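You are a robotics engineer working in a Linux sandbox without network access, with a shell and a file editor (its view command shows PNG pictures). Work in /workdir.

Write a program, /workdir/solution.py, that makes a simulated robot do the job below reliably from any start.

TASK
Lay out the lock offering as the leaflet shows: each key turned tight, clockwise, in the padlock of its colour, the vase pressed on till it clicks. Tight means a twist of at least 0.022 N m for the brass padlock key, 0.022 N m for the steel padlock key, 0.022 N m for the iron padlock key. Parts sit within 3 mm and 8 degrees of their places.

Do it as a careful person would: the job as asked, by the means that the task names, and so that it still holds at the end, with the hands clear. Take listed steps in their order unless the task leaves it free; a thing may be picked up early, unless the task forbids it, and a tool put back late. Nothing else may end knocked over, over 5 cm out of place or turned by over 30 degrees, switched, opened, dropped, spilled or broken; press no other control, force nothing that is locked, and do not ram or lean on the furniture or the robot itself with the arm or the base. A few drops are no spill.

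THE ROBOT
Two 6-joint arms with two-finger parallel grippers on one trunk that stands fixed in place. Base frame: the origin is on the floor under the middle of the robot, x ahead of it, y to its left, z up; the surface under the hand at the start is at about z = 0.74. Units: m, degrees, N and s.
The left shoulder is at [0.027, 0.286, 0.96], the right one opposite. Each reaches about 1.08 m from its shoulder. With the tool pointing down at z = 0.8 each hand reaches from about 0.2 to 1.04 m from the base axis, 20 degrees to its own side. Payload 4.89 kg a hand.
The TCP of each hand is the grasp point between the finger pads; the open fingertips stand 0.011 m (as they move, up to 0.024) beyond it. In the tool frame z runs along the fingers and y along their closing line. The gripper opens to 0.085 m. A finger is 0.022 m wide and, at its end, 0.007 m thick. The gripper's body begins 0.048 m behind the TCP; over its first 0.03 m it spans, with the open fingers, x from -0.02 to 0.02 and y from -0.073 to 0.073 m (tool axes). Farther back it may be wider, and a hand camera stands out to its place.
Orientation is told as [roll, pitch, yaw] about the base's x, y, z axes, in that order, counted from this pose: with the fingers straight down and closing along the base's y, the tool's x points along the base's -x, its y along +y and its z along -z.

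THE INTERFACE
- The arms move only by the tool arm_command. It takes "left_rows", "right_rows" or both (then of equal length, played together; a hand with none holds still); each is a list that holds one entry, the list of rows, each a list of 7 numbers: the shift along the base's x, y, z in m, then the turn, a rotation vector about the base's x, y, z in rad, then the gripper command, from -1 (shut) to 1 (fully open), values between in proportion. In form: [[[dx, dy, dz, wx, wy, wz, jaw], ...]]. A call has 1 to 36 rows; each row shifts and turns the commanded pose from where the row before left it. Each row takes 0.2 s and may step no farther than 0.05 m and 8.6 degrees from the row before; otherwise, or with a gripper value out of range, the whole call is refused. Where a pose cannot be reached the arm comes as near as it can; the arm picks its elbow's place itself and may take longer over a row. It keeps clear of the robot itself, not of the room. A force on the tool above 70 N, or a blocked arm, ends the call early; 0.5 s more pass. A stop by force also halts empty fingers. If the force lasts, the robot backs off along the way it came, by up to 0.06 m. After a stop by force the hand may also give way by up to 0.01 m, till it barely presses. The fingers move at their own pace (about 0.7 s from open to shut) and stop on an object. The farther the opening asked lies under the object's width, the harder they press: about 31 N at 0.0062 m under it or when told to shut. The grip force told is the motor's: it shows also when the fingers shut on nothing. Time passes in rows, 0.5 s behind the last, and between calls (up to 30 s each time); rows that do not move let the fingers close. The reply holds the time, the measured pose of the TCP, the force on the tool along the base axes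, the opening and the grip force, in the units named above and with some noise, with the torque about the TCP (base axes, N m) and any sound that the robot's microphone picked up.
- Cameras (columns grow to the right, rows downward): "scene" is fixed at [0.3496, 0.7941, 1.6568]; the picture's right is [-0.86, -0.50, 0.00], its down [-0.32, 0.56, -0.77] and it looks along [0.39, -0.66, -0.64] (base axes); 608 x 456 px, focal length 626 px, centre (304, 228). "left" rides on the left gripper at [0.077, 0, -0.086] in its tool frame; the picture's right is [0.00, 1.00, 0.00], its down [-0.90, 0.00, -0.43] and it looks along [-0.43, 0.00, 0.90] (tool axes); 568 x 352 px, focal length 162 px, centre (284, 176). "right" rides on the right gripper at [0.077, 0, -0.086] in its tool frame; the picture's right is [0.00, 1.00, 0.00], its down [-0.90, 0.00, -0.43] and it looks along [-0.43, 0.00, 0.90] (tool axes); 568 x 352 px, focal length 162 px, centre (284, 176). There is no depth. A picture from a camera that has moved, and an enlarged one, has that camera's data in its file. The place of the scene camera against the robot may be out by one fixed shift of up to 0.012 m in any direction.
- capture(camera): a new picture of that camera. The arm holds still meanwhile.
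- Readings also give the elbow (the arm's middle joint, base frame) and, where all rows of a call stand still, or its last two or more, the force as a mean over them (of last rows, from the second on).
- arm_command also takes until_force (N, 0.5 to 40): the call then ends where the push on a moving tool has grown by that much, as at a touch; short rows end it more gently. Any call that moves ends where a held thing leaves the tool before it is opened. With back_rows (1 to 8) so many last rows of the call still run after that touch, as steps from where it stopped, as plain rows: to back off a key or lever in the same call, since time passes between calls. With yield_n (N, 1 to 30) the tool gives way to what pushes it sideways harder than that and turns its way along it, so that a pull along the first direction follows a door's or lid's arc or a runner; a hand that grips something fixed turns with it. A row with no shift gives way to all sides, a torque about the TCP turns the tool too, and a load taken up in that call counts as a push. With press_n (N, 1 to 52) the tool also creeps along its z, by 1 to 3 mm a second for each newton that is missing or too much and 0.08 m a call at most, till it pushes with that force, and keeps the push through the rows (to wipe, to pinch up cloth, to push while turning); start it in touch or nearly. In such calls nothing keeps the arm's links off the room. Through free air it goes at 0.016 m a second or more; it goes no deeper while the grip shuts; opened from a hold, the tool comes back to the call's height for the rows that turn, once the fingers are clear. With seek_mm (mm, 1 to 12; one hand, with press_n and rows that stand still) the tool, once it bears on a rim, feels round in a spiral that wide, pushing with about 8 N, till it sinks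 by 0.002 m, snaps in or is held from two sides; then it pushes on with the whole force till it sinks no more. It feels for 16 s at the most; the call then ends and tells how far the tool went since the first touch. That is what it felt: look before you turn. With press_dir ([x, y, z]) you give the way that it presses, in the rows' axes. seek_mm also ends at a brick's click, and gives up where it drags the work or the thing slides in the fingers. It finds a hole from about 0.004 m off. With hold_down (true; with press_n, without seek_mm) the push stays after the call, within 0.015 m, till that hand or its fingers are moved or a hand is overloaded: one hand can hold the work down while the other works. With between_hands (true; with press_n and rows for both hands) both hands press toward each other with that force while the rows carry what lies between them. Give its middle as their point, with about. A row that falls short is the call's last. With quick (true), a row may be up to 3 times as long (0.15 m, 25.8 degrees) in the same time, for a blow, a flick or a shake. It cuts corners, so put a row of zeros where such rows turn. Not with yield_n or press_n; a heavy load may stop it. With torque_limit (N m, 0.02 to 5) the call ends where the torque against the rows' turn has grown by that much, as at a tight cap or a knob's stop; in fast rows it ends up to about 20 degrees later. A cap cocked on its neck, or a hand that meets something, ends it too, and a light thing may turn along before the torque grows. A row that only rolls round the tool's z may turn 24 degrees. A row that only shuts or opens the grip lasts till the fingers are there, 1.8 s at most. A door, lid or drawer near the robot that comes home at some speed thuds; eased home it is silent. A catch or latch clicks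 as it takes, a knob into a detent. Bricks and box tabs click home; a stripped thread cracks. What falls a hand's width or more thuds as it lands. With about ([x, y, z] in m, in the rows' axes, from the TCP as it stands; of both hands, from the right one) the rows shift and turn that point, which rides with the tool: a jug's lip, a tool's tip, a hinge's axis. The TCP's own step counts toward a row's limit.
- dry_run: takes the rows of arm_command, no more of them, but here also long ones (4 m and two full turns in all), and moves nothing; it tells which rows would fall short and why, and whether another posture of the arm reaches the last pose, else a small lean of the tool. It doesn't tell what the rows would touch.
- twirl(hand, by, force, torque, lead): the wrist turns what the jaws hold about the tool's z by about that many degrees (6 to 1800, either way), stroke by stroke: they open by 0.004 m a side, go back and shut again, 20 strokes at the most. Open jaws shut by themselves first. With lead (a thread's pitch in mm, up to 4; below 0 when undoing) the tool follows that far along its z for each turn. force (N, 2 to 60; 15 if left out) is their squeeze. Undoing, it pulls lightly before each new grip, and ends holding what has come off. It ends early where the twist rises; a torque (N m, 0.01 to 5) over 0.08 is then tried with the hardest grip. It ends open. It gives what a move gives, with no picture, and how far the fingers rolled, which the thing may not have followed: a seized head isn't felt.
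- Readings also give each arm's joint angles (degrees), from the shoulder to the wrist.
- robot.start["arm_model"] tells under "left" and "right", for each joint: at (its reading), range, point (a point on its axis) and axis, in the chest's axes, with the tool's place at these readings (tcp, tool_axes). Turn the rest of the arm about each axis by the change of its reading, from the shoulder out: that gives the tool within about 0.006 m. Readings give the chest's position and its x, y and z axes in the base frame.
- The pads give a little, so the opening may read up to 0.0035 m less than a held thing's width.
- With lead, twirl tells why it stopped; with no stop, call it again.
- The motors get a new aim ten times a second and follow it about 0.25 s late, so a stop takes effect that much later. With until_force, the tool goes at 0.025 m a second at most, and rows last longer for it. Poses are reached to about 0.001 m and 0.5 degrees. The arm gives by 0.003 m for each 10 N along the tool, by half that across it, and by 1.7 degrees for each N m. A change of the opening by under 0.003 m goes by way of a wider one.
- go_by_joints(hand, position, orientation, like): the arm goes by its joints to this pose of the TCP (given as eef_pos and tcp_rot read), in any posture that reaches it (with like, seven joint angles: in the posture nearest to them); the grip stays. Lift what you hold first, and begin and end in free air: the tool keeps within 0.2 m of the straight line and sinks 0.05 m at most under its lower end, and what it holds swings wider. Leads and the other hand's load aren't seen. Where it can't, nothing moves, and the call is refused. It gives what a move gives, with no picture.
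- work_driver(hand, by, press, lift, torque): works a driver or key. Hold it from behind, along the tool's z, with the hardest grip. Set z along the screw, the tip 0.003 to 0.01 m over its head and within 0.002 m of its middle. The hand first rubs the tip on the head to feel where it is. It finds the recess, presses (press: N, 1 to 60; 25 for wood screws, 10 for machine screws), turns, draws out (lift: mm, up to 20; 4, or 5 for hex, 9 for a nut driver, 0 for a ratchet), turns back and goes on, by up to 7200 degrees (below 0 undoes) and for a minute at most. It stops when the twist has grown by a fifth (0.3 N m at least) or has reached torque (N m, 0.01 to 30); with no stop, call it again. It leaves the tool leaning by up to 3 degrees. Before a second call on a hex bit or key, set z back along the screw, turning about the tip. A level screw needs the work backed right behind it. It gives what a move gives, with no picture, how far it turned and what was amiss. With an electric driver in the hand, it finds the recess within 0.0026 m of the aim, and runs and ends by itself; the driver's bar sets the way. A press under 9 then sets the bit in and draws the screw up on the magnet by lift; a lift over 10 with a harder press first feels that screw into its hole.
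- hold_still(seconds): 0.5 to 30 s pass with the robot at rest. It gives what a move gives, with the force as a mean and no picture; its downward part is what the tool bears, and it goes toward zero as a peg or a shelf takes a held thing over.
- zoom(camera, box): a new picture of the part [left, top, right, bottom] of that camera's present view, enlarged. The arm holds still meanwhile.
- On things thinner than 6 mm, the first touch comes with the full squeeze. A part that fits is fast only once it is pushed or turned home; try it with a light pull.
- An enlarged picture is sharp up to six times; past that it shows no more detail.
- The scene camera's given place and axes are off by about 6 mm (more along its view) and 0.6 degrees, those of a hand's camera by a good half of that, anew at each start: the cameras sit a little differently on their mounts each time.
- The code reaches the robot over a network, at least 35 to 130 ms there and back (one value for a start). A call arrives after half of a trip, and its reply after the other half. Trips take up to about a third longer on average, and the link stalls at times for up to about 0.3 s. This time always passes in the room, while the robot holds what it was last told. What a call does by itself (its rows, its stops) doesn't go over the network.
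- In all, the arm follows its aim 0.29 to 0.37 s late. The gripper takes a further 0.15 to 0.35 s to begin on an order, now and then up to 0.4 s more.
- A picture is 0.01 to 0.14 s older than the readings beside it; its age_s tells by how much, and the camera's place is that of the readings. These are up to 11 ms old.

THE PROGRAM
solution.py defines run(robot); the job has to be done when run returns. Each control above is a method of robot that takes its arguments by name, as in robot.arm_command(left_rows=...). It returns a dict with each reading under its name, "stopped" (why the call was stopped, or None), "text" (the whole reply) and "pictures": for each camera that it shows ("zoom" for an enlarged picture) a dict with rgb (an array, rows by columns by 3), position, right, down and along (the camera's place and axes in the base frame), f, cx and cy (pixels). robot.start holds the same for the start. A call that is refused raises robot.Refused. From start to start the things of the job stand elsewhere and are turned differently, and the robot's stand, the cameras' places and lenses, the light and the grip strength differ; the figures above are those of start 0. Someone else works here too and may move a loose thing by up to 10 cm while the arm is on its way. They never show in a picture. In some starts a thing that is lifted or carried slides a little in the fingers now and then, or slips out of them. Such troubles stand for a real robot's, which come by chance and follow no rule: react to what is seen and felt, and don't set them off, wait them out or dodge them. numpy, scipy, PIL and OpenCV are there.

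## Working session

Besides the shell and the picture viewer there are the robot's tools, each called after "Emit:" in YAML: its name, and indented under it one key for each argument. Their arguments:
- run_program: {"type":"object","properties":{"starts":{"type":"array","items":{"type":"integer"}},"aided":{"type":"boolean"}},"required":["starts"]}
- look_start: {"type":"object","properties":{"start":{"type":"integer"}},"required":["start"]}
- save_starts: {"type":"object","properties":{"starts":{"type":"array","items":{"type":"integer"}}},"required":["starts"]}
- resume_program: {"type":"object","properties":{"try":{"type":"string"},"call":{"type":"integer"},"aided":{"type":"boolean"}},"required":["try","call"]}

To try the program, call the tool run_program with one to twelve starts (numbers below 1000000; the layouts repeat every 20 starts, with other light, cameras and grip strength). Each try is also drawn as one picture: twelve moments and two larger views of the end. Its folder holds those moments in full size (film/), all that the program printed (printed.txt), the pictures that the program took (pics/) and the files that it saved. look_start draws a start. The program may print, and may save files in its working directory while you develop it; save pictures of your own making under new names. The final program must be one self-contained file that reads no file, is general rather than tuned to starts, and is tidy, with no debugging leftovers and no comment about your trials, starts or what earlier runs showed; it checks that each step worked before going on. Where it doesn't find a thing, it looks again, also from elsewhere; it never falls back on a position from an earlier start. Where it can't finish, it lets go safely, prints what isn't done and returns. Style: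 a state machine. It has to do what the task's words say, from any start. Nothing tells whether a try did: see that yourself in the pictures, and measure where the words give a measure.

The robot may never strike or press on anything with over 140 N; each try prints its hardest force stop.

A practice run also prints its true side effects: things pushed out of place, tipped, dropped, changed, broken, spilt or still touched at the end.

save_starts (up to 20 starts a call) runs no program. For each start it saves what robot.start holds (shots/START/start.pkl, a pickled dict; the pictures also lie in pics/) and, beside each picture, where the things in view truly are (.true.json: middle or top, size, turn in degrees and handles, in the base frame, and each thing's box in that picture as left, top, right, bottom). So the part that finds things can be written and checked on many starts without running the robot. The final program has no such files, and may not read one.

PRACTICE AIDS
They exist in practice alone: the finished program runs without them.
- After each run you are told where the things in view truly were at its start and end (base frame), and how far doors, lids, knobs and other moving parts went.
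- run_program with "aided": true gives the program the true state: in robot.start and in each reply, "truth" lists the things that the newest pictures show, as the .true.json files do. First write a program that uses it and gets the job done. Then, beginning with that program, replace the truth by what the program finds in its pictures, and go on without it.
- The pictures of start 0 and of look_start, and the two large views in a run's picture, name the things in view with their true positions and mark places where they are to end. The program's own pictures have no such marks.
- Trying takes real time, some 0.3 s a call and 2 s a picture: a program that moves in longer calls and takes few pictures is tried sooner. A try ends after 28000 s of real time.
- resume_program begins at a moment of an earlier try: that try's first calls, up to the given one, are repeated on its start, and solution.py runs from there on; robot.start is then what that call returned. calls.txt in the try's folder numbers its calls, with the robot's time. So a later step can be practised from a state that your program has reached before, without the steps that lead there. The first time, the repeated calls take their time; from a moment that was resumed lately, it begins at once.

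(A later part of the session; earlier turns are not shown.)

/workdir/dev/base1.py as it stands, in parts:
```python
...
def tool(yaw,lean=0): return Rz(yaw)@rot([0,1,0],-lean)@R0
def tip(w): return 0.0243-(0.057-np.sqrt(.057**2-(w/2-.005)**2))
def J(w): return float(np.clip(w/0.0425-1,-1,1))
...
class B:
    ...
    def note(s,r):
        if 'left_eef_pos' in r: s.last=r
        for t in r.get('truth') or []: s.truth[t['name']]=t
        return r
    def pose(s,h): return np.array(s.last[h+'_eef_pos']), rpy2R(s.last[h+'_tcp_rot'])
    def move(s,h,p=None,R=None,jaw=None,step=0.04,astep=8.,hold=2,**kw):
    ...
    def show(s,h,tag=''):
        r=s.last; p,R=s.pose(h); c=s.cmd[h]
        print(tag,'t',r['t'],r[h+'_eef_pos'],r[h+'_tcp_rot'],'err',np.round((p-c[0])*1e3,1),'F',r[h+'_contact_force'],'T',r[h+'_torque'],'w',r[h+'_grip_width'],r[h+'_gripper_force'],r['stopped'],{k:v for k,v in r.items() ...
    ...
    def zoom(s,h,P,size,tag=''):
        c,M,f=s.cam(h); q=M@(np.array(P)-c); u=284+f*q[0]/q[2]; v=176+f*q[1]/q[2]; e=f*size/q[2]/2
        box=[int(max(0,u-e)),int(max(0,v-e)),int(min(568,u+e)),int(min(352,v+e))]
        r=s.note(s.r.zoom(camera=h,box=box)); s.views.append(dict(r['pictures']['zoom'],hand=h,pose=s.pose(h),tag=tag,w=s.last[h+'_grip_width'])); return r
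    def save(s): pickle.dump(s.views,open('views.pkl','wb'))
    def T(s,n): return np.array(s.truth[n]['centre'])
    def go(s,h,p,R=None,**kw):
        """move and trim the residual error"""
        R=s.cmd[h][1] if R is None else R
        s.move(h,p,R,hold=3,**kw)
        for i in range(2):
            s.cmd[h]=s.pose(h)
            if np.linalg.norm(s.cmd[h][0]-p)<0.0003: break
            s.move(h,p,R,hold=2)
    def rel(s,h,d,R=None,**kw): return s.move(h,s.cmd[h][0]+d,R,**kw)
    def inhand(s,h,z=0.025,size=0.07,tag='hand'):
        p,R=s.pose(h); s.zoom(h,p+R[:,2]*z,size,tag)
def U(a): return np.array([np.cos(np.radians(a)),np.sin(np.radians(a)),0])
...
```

Emit:
resume_program:
  try: "012_start9"
  call: 114
  aided: true

```text
start 9: the program ran to its end; ended at 193 s after 14 calls; force stops 0; side effects: offering vase is still touched; picture: runs/013_start9/film.png
truly, at the start (base frame, m): copper lock dish middle [0.635, 0.015, 0.769], turned -90.0 degrees; brass padlock middle [0.753, 0.241, 0.758], turned 105.0 degrees; steel padlock middle [0.662, 0.264, 0.758], turned 166.0 degrees; iron padlock middle [0.56, 0.215, 0.758], turned 116.0 degrees; kumkum cup middle [0.528, -0.273, 0.754], turned 3.0 degrees; turmeric cup middle [0.668, -0.16, 0.763], turned -14.0 degrees; rice cup middle [0.491, 0.095, 0.754], turned 179.0 degrees; pink rose middle [0.453, -0.191, 0.766], turned 13.0 degrees; brass padlock key middle [0.727, -0.18, 0.775], turned -90.0 degrees; steel padlock key middle [0.727, -0.225, 0.775], turned -90.0 degrees; iron padlock key middle [0.727, -0.135, 0.775], turned -90.0 degrees; brass bud vase middle [0.465, -0.085, 0.761], turned -108.0 degrees; blue felt board middle [0.635, 0.015, 0.754], turned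 -90.0 degrees
truly, at the end (base frame, m): copper lock dish middle [0.635, 0.015, 0.769], turned -90.0 degrees; brass padlock middle [0.692, 0.015, 0.776], turned 1.0 degrees; steel padlock middle [0.606, 0.065, 0.776], turned 120.0 degrees; iron padlock middle [0.607, -0.033, 0.776], turned -120.0 degrees; kumkum cup middle [0.667, 0.07, 0.781], turned 63.0 degrees; turmeric cup middle [0.668, -0.16, 0.763], turned -14.0 degrees; rice cup middle [0.491, 0.095, 0.754], turned 179.0 degrees; pink rose middle [0.453, -0.191, 0.766], turned 13.0 degrees; brass padlock key middle [0.682, 0.015, 0.796], turned 180.0 degrees; steel padlock key middle [0.727, -0.225, 0.775], turned -90.0 degrees; iron padlock key middle [0.727, -0.135, 0.775], turned -90.0 degrees; brass bud vase middle [0.635, 0.015, 0.792], turned -108.0 degrees; blue felt board middle [0.635, 0.015, 0.754], turned -90.0 degrees; lock offering leaflet middle [0.902, 0.103, 0.873], turned -87.0 degrees
[0.634, 0.0153, 0.8113] [-0.8, -1.6, 2.9] 0.0205 ['heard: snap'] 
[0.6341, 0.0153, 0.8113] [-2.1, -3.4, 7.3] 0.0205 [] 
[0.6341, 0.0154, 0.8113] [-4.3, -4.2, 9.6] 0.0205 [] 
[0.6341, 0.0154, 0.8113] [-1.9, -3.9, 11.4] 0.0205 [] 
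[0.6341, 0.0154, 0.8113] [-2.6, -1.7, 10.6] 0.0205 [] 
[0.6342, 0.0155, 0.8113] [-6.9, -5.8, 14.0] 0.0205 [] 
[0.6342, 0.0155, 0.8113] [-2.6, -5.0, 16.6] 0.0205 [] 
[0.6343, 0.0155, 0.8113] [-7.2, -6.3, 18.5] 0.0205 [] 
{'name': 'brass bud vase', 'centre': [0.635, 0.015, 0.792], 'size': [0.022, 0.022, 0.041], 'yaw': -108.0, 'tilt': 0, 'foot_top_z': [0.771, 0.812]}
[0.6343, 0.0156, 0.8113] [-7.3, -5.5, 18.0] 0.0205 [] 
[0.6344, 0.0156, 0.8112] [-6.6, -5.2, 15.9] 0.0205 [] 
[0.6344, 0.0156, 0.8112] [-3.5, -4.5, 13.4] 0.0205 [] 
[0.6344, 0.0157, 0.8112] [-5.6, -5.1, 12.0] 0.0205 [] 
{'name': 'brass bud vase', 'centre': [0.635, 0.015, 0.792], 'size': [0.022, 0.022, 0.041], 'yaw': -108.0, 'tilt': 0, 'foot_top_z': [0.771, 0.812]}
```

```bash
cd /workdir
cat dev/base1.py - > solution.py <<'E'
def run(robot):
    b=B(robot); h='right'; b.jaw[h]=-1; D=np.array([.635,.015,.767]); rng=np.random.default_rng(0)
    b.move(h,jaw=J(.02),hold=4); b.rel(h,[0,0,.08]); b.note(robot.capture(camera=h))
    for k in range(6):
        p=np.array([.6,-.15,.9])+rng.uniform(-.08,.08,3)*[1,1,.3]; R=tool(rng.uniform(-60,60))
        b.cmd[h]=b.pose(h); b.move(h,p,R,hold=1); o=[]
        for i in range(6):
            q,Q=b.pose(h); o.append(np.r_[np.round((q-p)*1e3,1),np.round(np.degrees(np.linalg.norm(Rot.from_matrix(Q@R.T).as_rotvec())),1)].tolist())
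            if i==0: b.move(h,hold=0)
            else: b.cmd[h]=b.pose(h); b.move(h,p,R,hold=1)
        print(o)
    K=np.array([.727,-.225,.752]); lean=20
    def G(K,yaw): R=tool(yaw,lean); return K+[0,0,.034]-R[:,2]*(tip(.025)-.007),R
    p,R=G(K,0); b.move(h,p+[0,0,.08],R,jaw=J(.033)); b.go(h,p+[0,0,.03]); b.go(h,p); b.move(h,jaw=-1,hold=5); b.show(h,'key'); b.rel(h,[0,0,.1]); b.inhand(h,0.03,0.05)
    p,R=b.pose(h); P=p+R[:,2]*.016-[0,0,.01]
    b.move('left',P+[0,.24,.03],tool(-90,45),hold=3); b.zoom('left',P,0.06); print(b.truth['steel padlock key'])
    S=D+0.0473*U(120)+[0,0,.018]; b.move('left',[.5,.45,1.0],tool(0))
    p,R=G(S,30); b.move(h,p+[0,0,.05],R); b.go(h,p+[0,0,.003]); b.inhand(h,0.04,0.06)
    b.rel(h,[0,0,-.02],step=0.002,until_force=4); b.show(h,'down %.4f'%p[2]); b.inhand(h,0.03,0.06); print(b.truth['steel padlock key'])
    b.move(h,jaw=J(.034),hold=4); b.rel(h,[0,0,.06]); b.inhand(h,0.07,0.08); print(b.truth['steel padlock key'])
    p=S+[0,0,-.0125+.027+tip(.004)]
    b.move(h,p+[0,0,.05],tool(120),jaw=J(.016)); b.go(h,p); b.move(h,jaw=J(.0058),hold=5); b.show(h,'loose')
    for a in (60,0,-40,-55,-60,-64,-67,-70,-72,-74,-76,-78):
        r=b.move(h,None,tool(a),astep=4 if a>-50 else 1); T=[]
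        for i in range(5):
            q=b.move(h,hold=0); T.append(q[h+'_torque']+q[h+'_contact_force'])
        b.inhand(h,0.03,0.10); t=b.truth
        print(a,b.last[h+'_grip_width'],b.last[h+'_gripper_force'],np.round(np.mean(T,0),3),r.get('heard'),t['steel padlock key']['yaw'],t['steel padlock key']['centre'][2],t['steel padlock']['yaw'],t['copper lock dish']['yaw'])
        if np.mean(T,0)[2]>.1: break
    b.save()
E
```

```text
(no output)
```

Emit:
resume_program:
  try: "007_start9"
  call: 72
  aided: true

```text
start 9: the program ran to its end; ended at 271 s after 122 calls; force stops 0; side effects: offering steel key is still touched; picture: runs/014_start9/film.png
truly, at the start (base frame, m): copper lock dish middle [0.635, 0.015, 0.769], turned -90.0 degrees; brass padlock middle [0.753, 0.241, 0.758], turned 105.0 degrees; steel padlock middle [0.662, 0.264, 0.758], turned 166.0 degrees; iron padlock middle [0.56, 0.215, 0.758], turned 116.0 degrees; kumkum cup middle [0.528, -0.273, 0.754], turned 3.0 degrees; turmeric cup middle [0.668, -0.16, 0.763], turned -14.0 degrees; rice cup middle [0.491, 0.095, 0.754], turned 179.0 degrees; pink rose middle [0.453, -0.191, 0.766], turned 13.0 degrees; brass padlock key middle [0.727, -0.18, 0.775], turned -90.0 degrees; steel padlock key middle [0.727, -0.225, 0.775], turned -90.0 degrees; iron padlock key middle [0.727, -0.135, 0.775], turned -90.0 degrees; brass bud vase middle [0.465, -0.085, 0.761], turned -108.0 degrees; blue felt board middle [0.635, 0.015, 0.754], turned -90.0 degrees
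truly, at the end (base frame, m): copper lock dish middle [0.635, 0.014, 0.769], turned -90.0 degrees; brass padlock middle [0.692, 0.014, 0.776], turned 1.0 degrees; steel padlock middle [0.607, 0.064, 0.776], turned 114.0 degrees; iron padlock middle [0.607, -0.034, 0.776], turned -120.0 degrees; kumkum cup middle [0.528, -0.273, 0.754], turned 3.0 degrees; turmeric cup middle [0.668, -0.16, 0.763], turned -14.0 degrees; rice cup middle [0.491, 0.095, 0.754], turned 179.0 degrees; pink rose middle [0.453, -0.191, 0.766], turned 13.0 degrees; steel padlock key middle [0.611, 0.055, 0.796], turned 114.0 degrees; iron padlock key middle [0.727, -0.135, 0.775], turned -90.0 degrees; brass bud vase middle [0.465, -0.085, 0.761], turned -108.0 degrees; blue felt board middle [0.635, 0.015, 0.754], turned -90.0 degrees; lock offering leaflet middle [0.902, 0.103, 0.873], turned -87.0 degrees
[[-0.8, 3.0, 0.0, 0.4], [-0.8, 3.2, -0.1, 0.5], [-0.0, 0.0, -0.1, 0.3], [0.1, -0.9, -0.1, 0.2], [1.1, 0.4, 1.0, 0.3], [-0.3, -1.1, -0.3, 0.2]]
[[1.9, 0.6, 0.5, 0.5], [2.0, 0.4, 0.6, 0.4], [-1.1, 0.3, 0.9, 0.4], [-0.1, 0.1, -0.3, 0.6], [-0.1, 0.2, -0.3, 0.4], [-0.1, 0.2, -0.4, 0.4]]
[[0.8, -0.2, -0.7, 0.5], [0.9, -0.2, -0.7, 0.5], [0.1, -0.1, 0.3, 0.2], [0.0, -0.1, 0.2, 0.2], [-0.3, -0.2, 0.1, 0.3], [-0.3, 0.6, -0.7, 0.2]]
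[[0.4, -0.3, 0.1, 0.2], [0.5, -0.5, 0.1, 0.2], [0.5, 0.7, 0.1, 0.2], [-0.4, -0.5, 0.2, 0.5], [-0.5, -0.5, 0.2, 0.2], [0.4, 0.5, -0.0, 0.2]]
[[-0.5, 0.9, -1.2, 0.4], [-0.4, 0.7, -1.2, 0.5], [0.8, 0.9, -0.1, 0.4], [-0.5, -1.0, -0.1, 0.2], [0.6, -0.1, 0.7, 0.4], [-0.3, -0.1, 0.9, 0.2]]
[[2.0, 0.7, -0.1, 0.3], [2.0, 0.9, -0.2, 0.3], [-0.9, -1.0, 0.7, 0.3], [0.1, 0.2, -0.1, 0.3], [-0.0, -0.6, -0.3, 0.3], [-0.0, 0.3, -0.3, 0.3]]
key t 182.6 [0.7213, -0.2254, 0.8025] [0.0, -20.0, 0.4] err [ 0.  -0.4  0.7] F [-0.7, -0.4, 0.8] T [0.02, -0.01, -0.01] w 0.0247 31.3 None {}
{'name': 'steel padlock key', 'centre': [0.728, -0.224, 0.876], 'size': [0.025, 0.008, 0.046], 'yaw': -90.0, 'tilt': 0, 'foot_top_z': [0.852, 0.899]}
down 0.8348 t 203.5 [0.6067, 0.0527, 0.8231] [0.0, -20.4, 29.7] err [0. 0. 0.] F [-0.2, 0.2, 1.9] T [-0.05, -0.05, 0.0] w 0.0247 31.9 stopped in row 12 (right hand): the force on the tool changed by as much as was asked; the commanded pose now lies on the row's line, as far along as the tool got {}
{'name': 'steel padlock key', 'centre': [0.612, 0.056, 0.796], 'size': [0.025, 0.008, 0.046], 'yaw': -61.0, 'tilt': 0, 'foot_top_z': [0.773, 0.819]}
{'name': 'steel padlock key', 'centre': [0.612, 0.055, 0.796], 'size': [0.025, 0.008, 0.046], 'yaw': -61.0, 'tilt': 0, 'foot_top_z': [0.773, 0.819]}
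loose t 217.7 [0.6116, 0.0555, 0.8241] [0.0, 0.0, 120.0] err [ 0.2 -0.5  0.4] F [-0.1, 0.4, -0.1] T [0.01, -0.01, 0.04] w 0.0069 0.0 None {}
60 0.0038 28.0 [ 0.088  0.06   0.008 -1.46   2.26  -0.02 ] None -119.0 0.796 120.0 -90.0
0 0.0038 28.6 [ 0.04  -0.012 -0.008 -0.4    0.58   2.44 ] None -179.0 0.796 120.0 -90.0
-40 0.0038 28.0 [0.112 0.    0.01  0.18  3.14  0.58 ] None 140.0 0.796 120.0 -90.0
-55 0.0038 28.3 [ 0.096 -0.014  0.014 -0.44   2.34   0.42 ] None 125.0 0.795 117.0 -90.0
-60 0.0038 27.2 [ 0.146 -0.014  0.04  -0.26   3.36  -0.5  ] None 120.0 0.796 117.0 -90.0
-64 0.0038 28.0 [ 0.158  0.05   0.056 -1.7    3.64   0.26 ] None 117.0 0.796 117.0 -90.0
-67 0.0038 27.9 [ 0.168  0.044  0.118 -2.72   3.88   0.52 ] None 114.0 0.796 114.0 -90.0
```

```bash
cd /workdir; cut -c1-230 runs/014_start9/printed.txt | head -14; python3 - <<'E'
import pickle, numpy as np, cv2
V=pickle.load(open('runs/014_start9/views.pkl','rb'))
ims=[v['rgb'][::-1,::-1,::-1] for v in V[:5]+V[-1:]]
cv2.imwrite('v/a.png', np.vstack([np.hstack(ims[r*3:r*3+3]) for r in range(2)]))
E
```

```text
[[-0.8, 3.0, 0.0, 0.4], [-0.8, 3.2, -0.1, 0.5], [-0.0, 0.0, -0.1, 0.3], [0.1, -0.9, -0.1, 0.2], [1.1, 0.4, 1.0, 0.3], [-0.3, -1.1, -0.3, 0.2]]
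[[1.9, 0.6, 0.5, 0.5], [2.0, 0.4, 0.6, 0.4], [-1.1, 0.3, 0.9, 0.4], [-0.1, 0.1, -0.3, 0.6], [-0.1, 0.2, -0.3, 0.4], [-0.1, 0.2, -0.4, 0.4]]
[[0.8, -0.2, -0.7, 0.5], [0.9, -0.2, -0.7, 0.5], [0.1, -0.1, 0.3, 0.2], [0.0, -0.1, 0.2, 0.2], [-0.3, -0.2, 0.1, 0.3], [-0.3, 0.6, -0.7, 0.2]]
[[0.4, -0.3, 0.1, 0.2], [0.5, -0.5, 0.1, 0.2], [0.5, 0.7, 0.1, 0.2], [-0.4, -0.5, 0.2, 0.5], [-0.5, -0.5, 0.2, 0.2], [0.4, 0.5, -0.0, 0.2]]
[[-0.5, 0.9, -1.2, 0.4], [-0.4, 0.7, -1.2, 0.5], [0.8, 0.9, -0.1, 0.4], [-0.5, -1.0, -0.1, 0.2], [0.6, -0.1, 0.7, 0.4], [-0.3, -0.1, 0.9, 0.2]]
[[2.0, 0.7, -0.1, 0.3], [2.0, 0.9, -0.2, 0.3], [-0.9, -1.0, 0.7, 0.3], [0.1, 0.2, -0.1, 0.3], [-0.0, -0.6, -0.3, 0.3], [-0.0, 0.3, -0.3, 0.3]]
key t 182.6 [0.7213, -0.2254, 0.8025] [0.0, -20.0, 0.4] err [ 0.  -0.4  0.7] F [-0.7, -0.4, 0.8] T [0.02, -0.01, -0.01] w 0.0247 31.3 None {}
{'name': 'steel padlock key', 'centre': [0.728, -0.224, 0.876], 'size': [0.025, 0.008, 0.046], 'yaw': -90.0, 'tilt': 0, 'foot_top_z': [0.852, 0.899]}
down 0.8348 t 203.5 [0.6067, 0.0527, 0.8231] [0.0, -20.4, 29.7] err [0. 0. 0.] F [-0.2, 0.2, 1.9] T [-0.05, -0.05, 0.0] w 0.0247 31.9 stopped in row 12 (right hand): the force on the tool changed by as much as was asked; the comma
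{'name': 'steel padlock key', 'centre': [0.612, 0.056, 0.796], 'size': [0.025, 0.008, 0.046], 'yaw': -61.0, 'tilt': 0, 'foot_top_z': [0.773, 0.819]}
{'name': 'steel padlock key', 'centre': [0.612, 0.055, 0.796], 'size': [0.025, 0.008, 0.046], 'yaw': -61.0, 'tilt': 0, 'foot_top_z': [0.773, 0.819]}
loose t 217.7 [0.6116, 0.0555, 0.8241] [0.0, 0.0, 120.0] err [ 0.2 -0.5  0.4] F [-0.1, 0.4, -0.1] T [0.01, -0.01, 0.04] w 0.0069 0.0 None {}
60 0.0038 28.0 [ 0.088  0.06   0.008 -1.46   2.26  -0.02 ] None -119.0 0.796 120.0 -90.0
0 0.0038 28.6 [ 0.04  -0.012 -0.008 -0.4    0.58   2.44 ] None -179.0 0.796 120.0 -90.0
```

View /workdir/v/a.png

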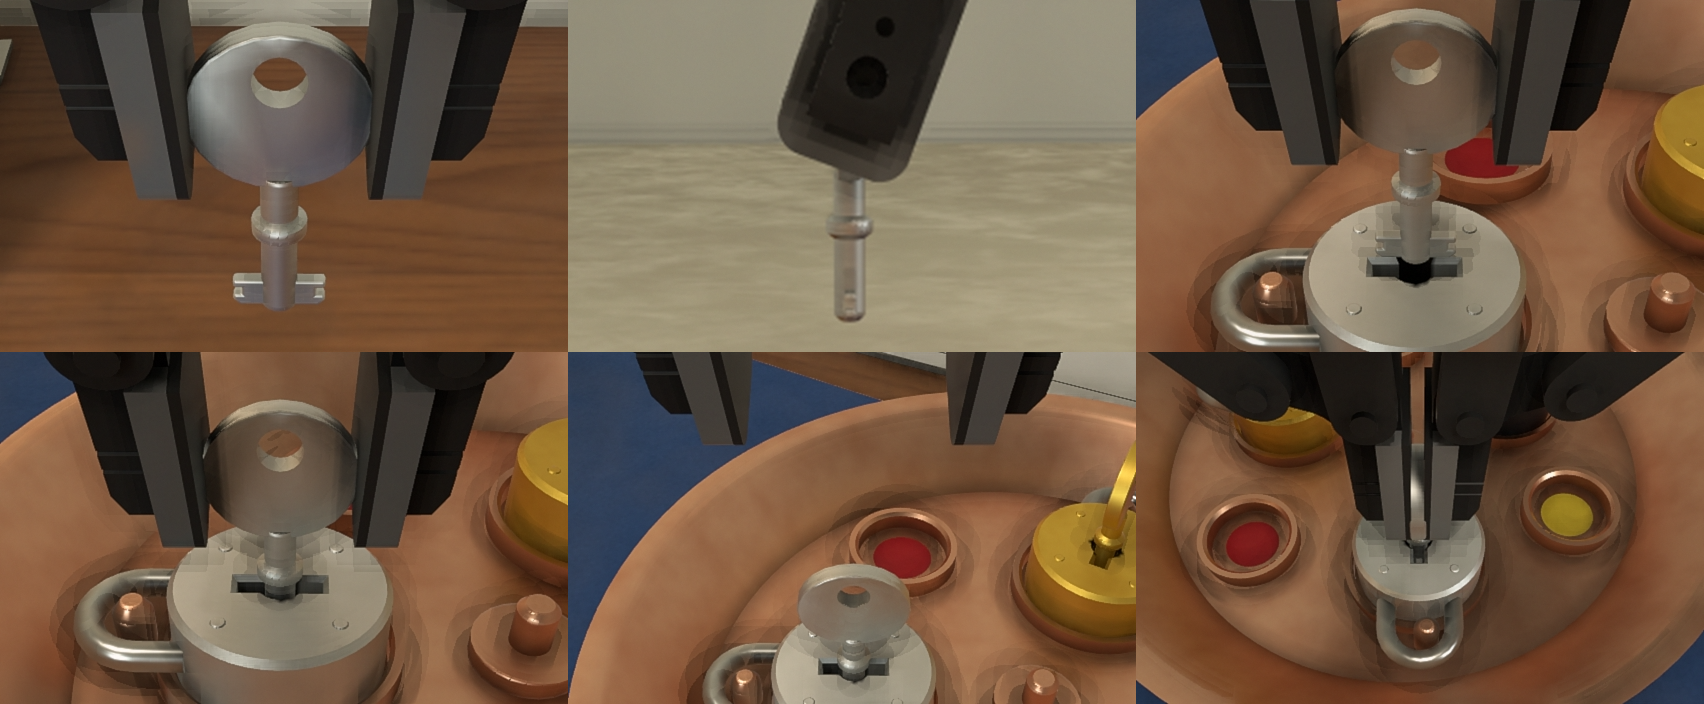

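```bash
cd /workdir; ls; ls dev runs; cat dev/base1.py
```

```text
dev
pics
runs
shots
solution.py
start0
v
dev:
base0.py
base1.py
cal0.py
hg.py
meas.py
meas2.py
mont.py
x9.npy

runs:
002_start0
003_start0
004_start0
005_start0
006_start9
007_start9
008_start9
009_start9
010_start9
011_start9
012_start9
013_start9
014_start9
import numpy as np, pickle, time, os, cv2
from scipy.spatial.transform import Rotation as Rot
R0=np.diag([-1.,1,-1]); Z=np.array([0,0,1.])
def rpy2R(r): return Rot.from_euler('xyz',r,degrees=True).as_matrix()@R0
def rot(axis,deg): return Rot.from_rotvec(np.radians(deg)*np.asarray(axis,float)).as_matrix()
def Rz(a): return rot(Z,a)
def tool(yaw,lean=0): return Rz(yaw)@rot([0,1,0],-lean)@R0
def tip(w): return 0.0243-(0.057-np.sqrt(.057**2-(w/2-.005)**2))
def J(w): return float(np.clip(w/0.0425-1,-1,1))
def split(R):
    z=R[:,2]; ax=np.cross(-Z,z); s=np.linalg.norm(ax); t=ax/s*np.arctan2(s,-z[2]) if s>1e-9 else np.zeros(3)
    Y=Rot.from_rotvec(-t).as_matrix()@R@R0
    return t,np.degrees(np.arctan2(Y[1,0],Y[0,0]))
def join(t,y): return Rot.from_rotvec(t).as_matrix()@Rz(y)@R0
def ik(h,p,R):
    s=1 if h=='left' else -1
    W=np.array(p)-0.242*R[:,2]-[0.06,0.42*s,0.96]; r=np.hypot(*W[:2])
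    th=np.arctan2(W[1],W[0])+np.arcsin(s*0.134/r); n=np.array([-np.sin(th),np.cos(th),0]); e=np.array([np.cos(th),np.sin(th),0])
    a=np.cross(R[:,2],n); a/=np.linalg.norm(a); V=W-0.1*a; d=np.hypot(V@e,V[2])
    roll=np.degrees(np.arctan2(np.cross(a,-R[:,0])@-R[:,2],a@-R[:,0]))
    return d,roll,np.degrees(th)
class B:
    def __init__(s,robot):
        s.r=robot; s.last=robot.start; s.jaw={'left':1.,'right':1.}; s.truth={}; s.views=[]
        s.note(robot.start); s.cmd={h:s.pose(h) for h in s.jaw}
        s.f=robot.start['pictures']['left']['f'] if 'left' in robot.start['pictures'] else 162.2
    def note(s,r):
        if 'left_eef_pos' in r: s.last=r
        for t in r.get('truth') or []: s.truth[t['name']]=t
        return r
    def pose(s,h): return np.array(s.last[h+'_eef_pos']), rpy2R(s.last[h+'_tcp_rot'])
    def move(s,h,p=None,R=None,jaw=None,step=0.04,astep=8.,hold=2,**kw):
        p0,Ra=s.cmd[h]
        p=p0 if p is None else np.array(p,float); R=Ra if R is None else R
        if jaw is not None: s.jaw[h]=jaw
        t0,y0=split(Ra); t1,y1=split(R); d0,r0,h0=ik(h,p0,Ra); d1,r1,h1=ik(h,p,R)
        if d1>0.812 or abs(r1)>172: print('!! reach',h,p,d1,r1)
        want=r1+h1-r0-h0; y1=y0+want+(y1-y0-want+180)%360-180
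        n=max(1,int(np.ceil(max(np.linalg.norm(p-p0)/step,(abs(y1-y0)+np.degrees(np.linalg.norm(t1-t0)))/astep))))
        Rs=[join(t0+(t1-t0)*k/n,y0+(y1-y0)*k/n) for k in range(n+1)]
        rows=[[*((p-p0)/n),*Rot.from_matrix(Rs[k+1]@Rs[k].T).as_rotvec(),s.jaw[h]] for k in range(n)]+[[0]*6+[s.jaw[h]]]*hold
        s.cmd[h]=(p,R)
        while rows:
            r=s.note(s.r.arm_command(**{h+'_rows':[[list(map(float,x)) for x in rows[:36]]]},**kw)); rows=rows[36:]
            if r['stopped']: s.cmd[h]=s.pose(h); break
        return r
    def show(s,h,tag=''):
        r=s.last; p,R=s.pose(h); c=s.cmd[h]
        print(tag,'t',r['t'],r[h+'_eef_pos'],r[h+'_tcp_rot'],'err',np.round((p-c[0])*1e3,1),'F',r[h+'_contact_force'],'T',r[h+'_torque'],'w',r[h+'_grip_width'],r[h+'_gripper_force'],r['stopped'],{k:v for k,v in r.items() if 'sound' in k or 'hear' in k})
    def cam(s,h):
        p,R=s.pose(h); a=np.array([-.4303,0,.9027]); d=np.array([-.9027,0,-.4303])
        return p+R@[.077,0,-.086], np.array([R[:,1],R@d,R@a]), s.f
    def zoom(s,h,P,size,tag=''):
        c,M,f=s.cam(h); q=M@(np.array(P)-c); u=284+f*q[0]/q[2]; v=176+f*q[1]/q[2]; e=f*size/q[2]/2
        box=[int(max(0,u-e)),int(max(0,v-e)),int(min(568,u+e)),int(min(352,v+e))]
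        r=s.note(s.r.zoom(camera=h,box=box)); s.views.append(dict(r['pictures']['zoom'],hand=h,pose=s.pose(h),tag=tag,w=s.last[h+'_grip_width'])); return r
    def save(s): pickle.dump(s.views,open('views.pkl','wb'))
    def T(s,n): return np.array(s.truth[n]['centre'])
    def go(s,h,p,R=None,**kw):
        """move and trim the residual error"""
        R=s.cmd[h][1] if R is None else R
        s.move(h,p,R,hold=3,**kw)
        for i in range(2):
            s.cmd[h]=s.pose(h)
            if np.linalg.norm(s.cmd[h][0]-p)<0.0003: break
            s.move(h,p,R,hold=2)
    def rel(s,h,d,R=None,**kw): return s.move(h,s.cmd[h][0]+d,R,**kw)
    def inhand(s,h,z=0.025,size=0.07,tag='hand'):
        p,R=s.pose(h); s.zoom(h,p+R[:,2]*z,size,tag)
def U(a): return np.array([np.cos(np.radians(a)),np.sin(np.radians(a)),0])
def fold(a): return (a+90)%180-90
```

View /workdir/start0/pics/000_scene.png

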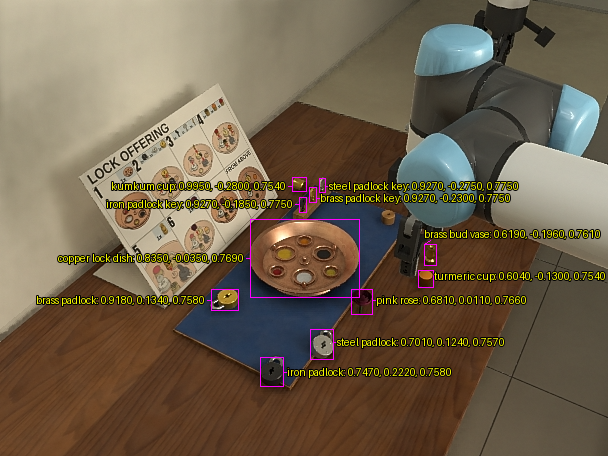

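```bash
cd /workdir; ls shots/0 shots/0/pics; cat shots/0/pics/*scene*.true.json | head -c 3000; cat dev/mont.py; ls runs/014_start9 runs/006_start9/pics | head -80
```

```text
shots/0:
pics
start.pkl

shots/0/pics:
000_left.json
000_left.png
000_left.true.json
000_right.json
000_right.png
000_right.true.json
000_scene.json
000_scene.png
000_scene.true.json
{"time_s": 0.0, "things": [{"name": "copper lock dish", "centre": [0.835, -0.035, 0.769], "size": [0.224, 0.224, 0.041], "yaw": -90.0, "tilt": 0, "foot_top_z": [0.749, 0.79], "box": [250, 219, 359, 297]}, {"name": "brass padlock", "centre": [0.918, 0.134, 0.758], "size": [0.06, 0.04, 0.018], "yaw": 70.0, "tilt": 0, "foot_top_z": [0.749, 0.767], "box": [211, 289, 238, 310]}, {"name": "steel padlock", "centre": [0.701, 0.124, 0.757], "size": [0.06, 0.04, 0.018], "yaw": -80.0, "tilt": 26, "foot_top_z": [0.738, 0.776], "box": [310, 329, 333, 359]}, {"name": "iron padlock", "centre": [0.747, 0.222, 0.758], "size": [0.06, 0.04, 0.018], "yaw": -75.0, "tilt": 0, "foot_top_z": [0.749, 0.767], "box": [260, 357, 283, 386]}, {"name": "kumkum cup", "centre": [0.995, -0.28, 0.754], "size": [0.03, 0.03, 0.027], "yaw": 68.0, "tilt": 85, "foot_top_z": [0.735, 0.773], "box": [292, 177, 306, 191]}, {"name": "turmeric cup", "centre": [0.604, -0.13, 0.754], "size": [0.03, 0.03, 0.027], "yaw": -28.0, "tilt": 0, "foot_top_z": [0.74, 0.767], "box": [418, 270, 433, 287]}, {"name": "rice cup", "centre": [0.709, -0.384, 0.754], "size": [0.03, 0.03, 0.027], "yaw": 26.0, "tilt": 0, "foot_top_z": [0.74, 0.767]}, {"name": "pink rose", "centre": [0.681, 0.011, 0.766], "size": [0.037, 0.037, 0.053], "yaw": 67.0, "tilt": 0, "foot_top_z": [0.74, 0.793], "box": [351, 289, 372, 314]}, {"name": "brass padlock key", "centre": [0.927, -0.23, 0.775], "size":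 [0.025, 0.008, 0.046], "yaw": -90.0, "tilt": 0, "foot_top_z": [0.752, 0.798], "box": [309, 187, 316, 202]}, {"name": "steel padlock key", "centre": [0.927, -0.275, 0.775], "size": [0.025, 0.008, 0.046], "yaw": -90.0, "tilt": 0, "foot_top_z": [0.752, 0.798], "box": [319, 178, 325, 192]}, {"name": "iron padlock key", "centre": [0.927, -0.185, 0.775], "size": [0.025, 0.008, 0.046], "yaw": -90.0, "tilt": 0, "foot_top_z": [0.752, 0.798], "box": [299, 197, 306, 212]}, {"name": "brass bud vase", "centre": [0.619, -0.196, 0.761], "size": [0.022, 0.022, 0.041], "yaw": 20.0, "tilt": 0, "foot_top_z": [0.74, 0.781], "box": [424, 244, 436, 265]}]}import cv2, numpy as np, sys, glob
out=sys.argv[1]; nc=int(sys.argv[2]); sc=float(sys.argv[3]); f=[]
for a in sys.argv[4:]: f+=sorted(glob.glob(a))
ims=[cv2.imread(x) for x in f]
H=max(i.shape[0] for i in ims); W=max(i.shape[1] for i in ims)
o=np.zeros(((len(ims)+nc-1)//nc*H,nc*W,3),np.uint8)
for k,i in enumerate(ims):
    i=i.copy(); cv2.putText(i,f[k].split('/')[-1][:-4],(3,14),0,0.45,(0,255,0),1)
    o[k//nc*H:k//nc*H+i.shape[0],k%nc*W:k%nc*W+i.shape[1]]=i
if sc!=1: o=cv2.resize(o,None,fx=sc,fy=sc,interpolation=cv2.INTER_AREA if sc<1 else cv2.INTER_CUBIC)
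cv2.imwrite(out,o)
runs/006_start9/pics:
000_left.json
000_left.png
000_right.json
000_right.png
000_scene.json
000_scene.png
004_zoom.json
004_zoom.png
006_zoom.json
006_zoom.png
009_zoom.json
009_zoom.png
012_zoom.json
012_zoom.png
016_zoom.json
016_zoom.png
019_zoom.json
019_zoom.png
021_zoom.json
021_zoom.png
024_zoom.json
024_zoom.png
025_zoom.json
025_zoom.png
026_zoom.json
026_zoom.png
027_zoom.json
027_zoom.png
032_zoom.json
032_zoom.png
035_zoom.json
035_zoom.png
039_zoom.json
039_zoom.png
043_zoom.json
043_zoom.png
047_zoom.json
047_zoom.png
051_zoom.json
051_zoom.png
055_zoom.json
055_zoom.png
058_zoom.json
058_zoom.png
062_zoom.json
062_zoom.png
066_zoom.json
066_zoom.png
070_zoom.json
070_zoom.png
074_zoom.json
074_zoom.png
078_zoom.json
078_zoom.png
081_zoom.json
081_zoom.png
085_zoom.json
085_zoom.png
089_zoom.json
089_zoom.png
091_zoom.json
091_zoom.png
094_zoom.json
094_zoom.png

runs/014_start9:
calls.txt
film
film.png
pics
printed.txt
solution.py
views.pkl
```

```bash
cd /workdir; python dev/mont.py v/a.png 3 1 "runs/006_start9/pics/*zoom*.png" 2>&1 | tail -1; python - <<'E'
import cv2
print(cv2.imread('v/a.png').shape)
E
```

```text
(3520, 1704, 3)
```

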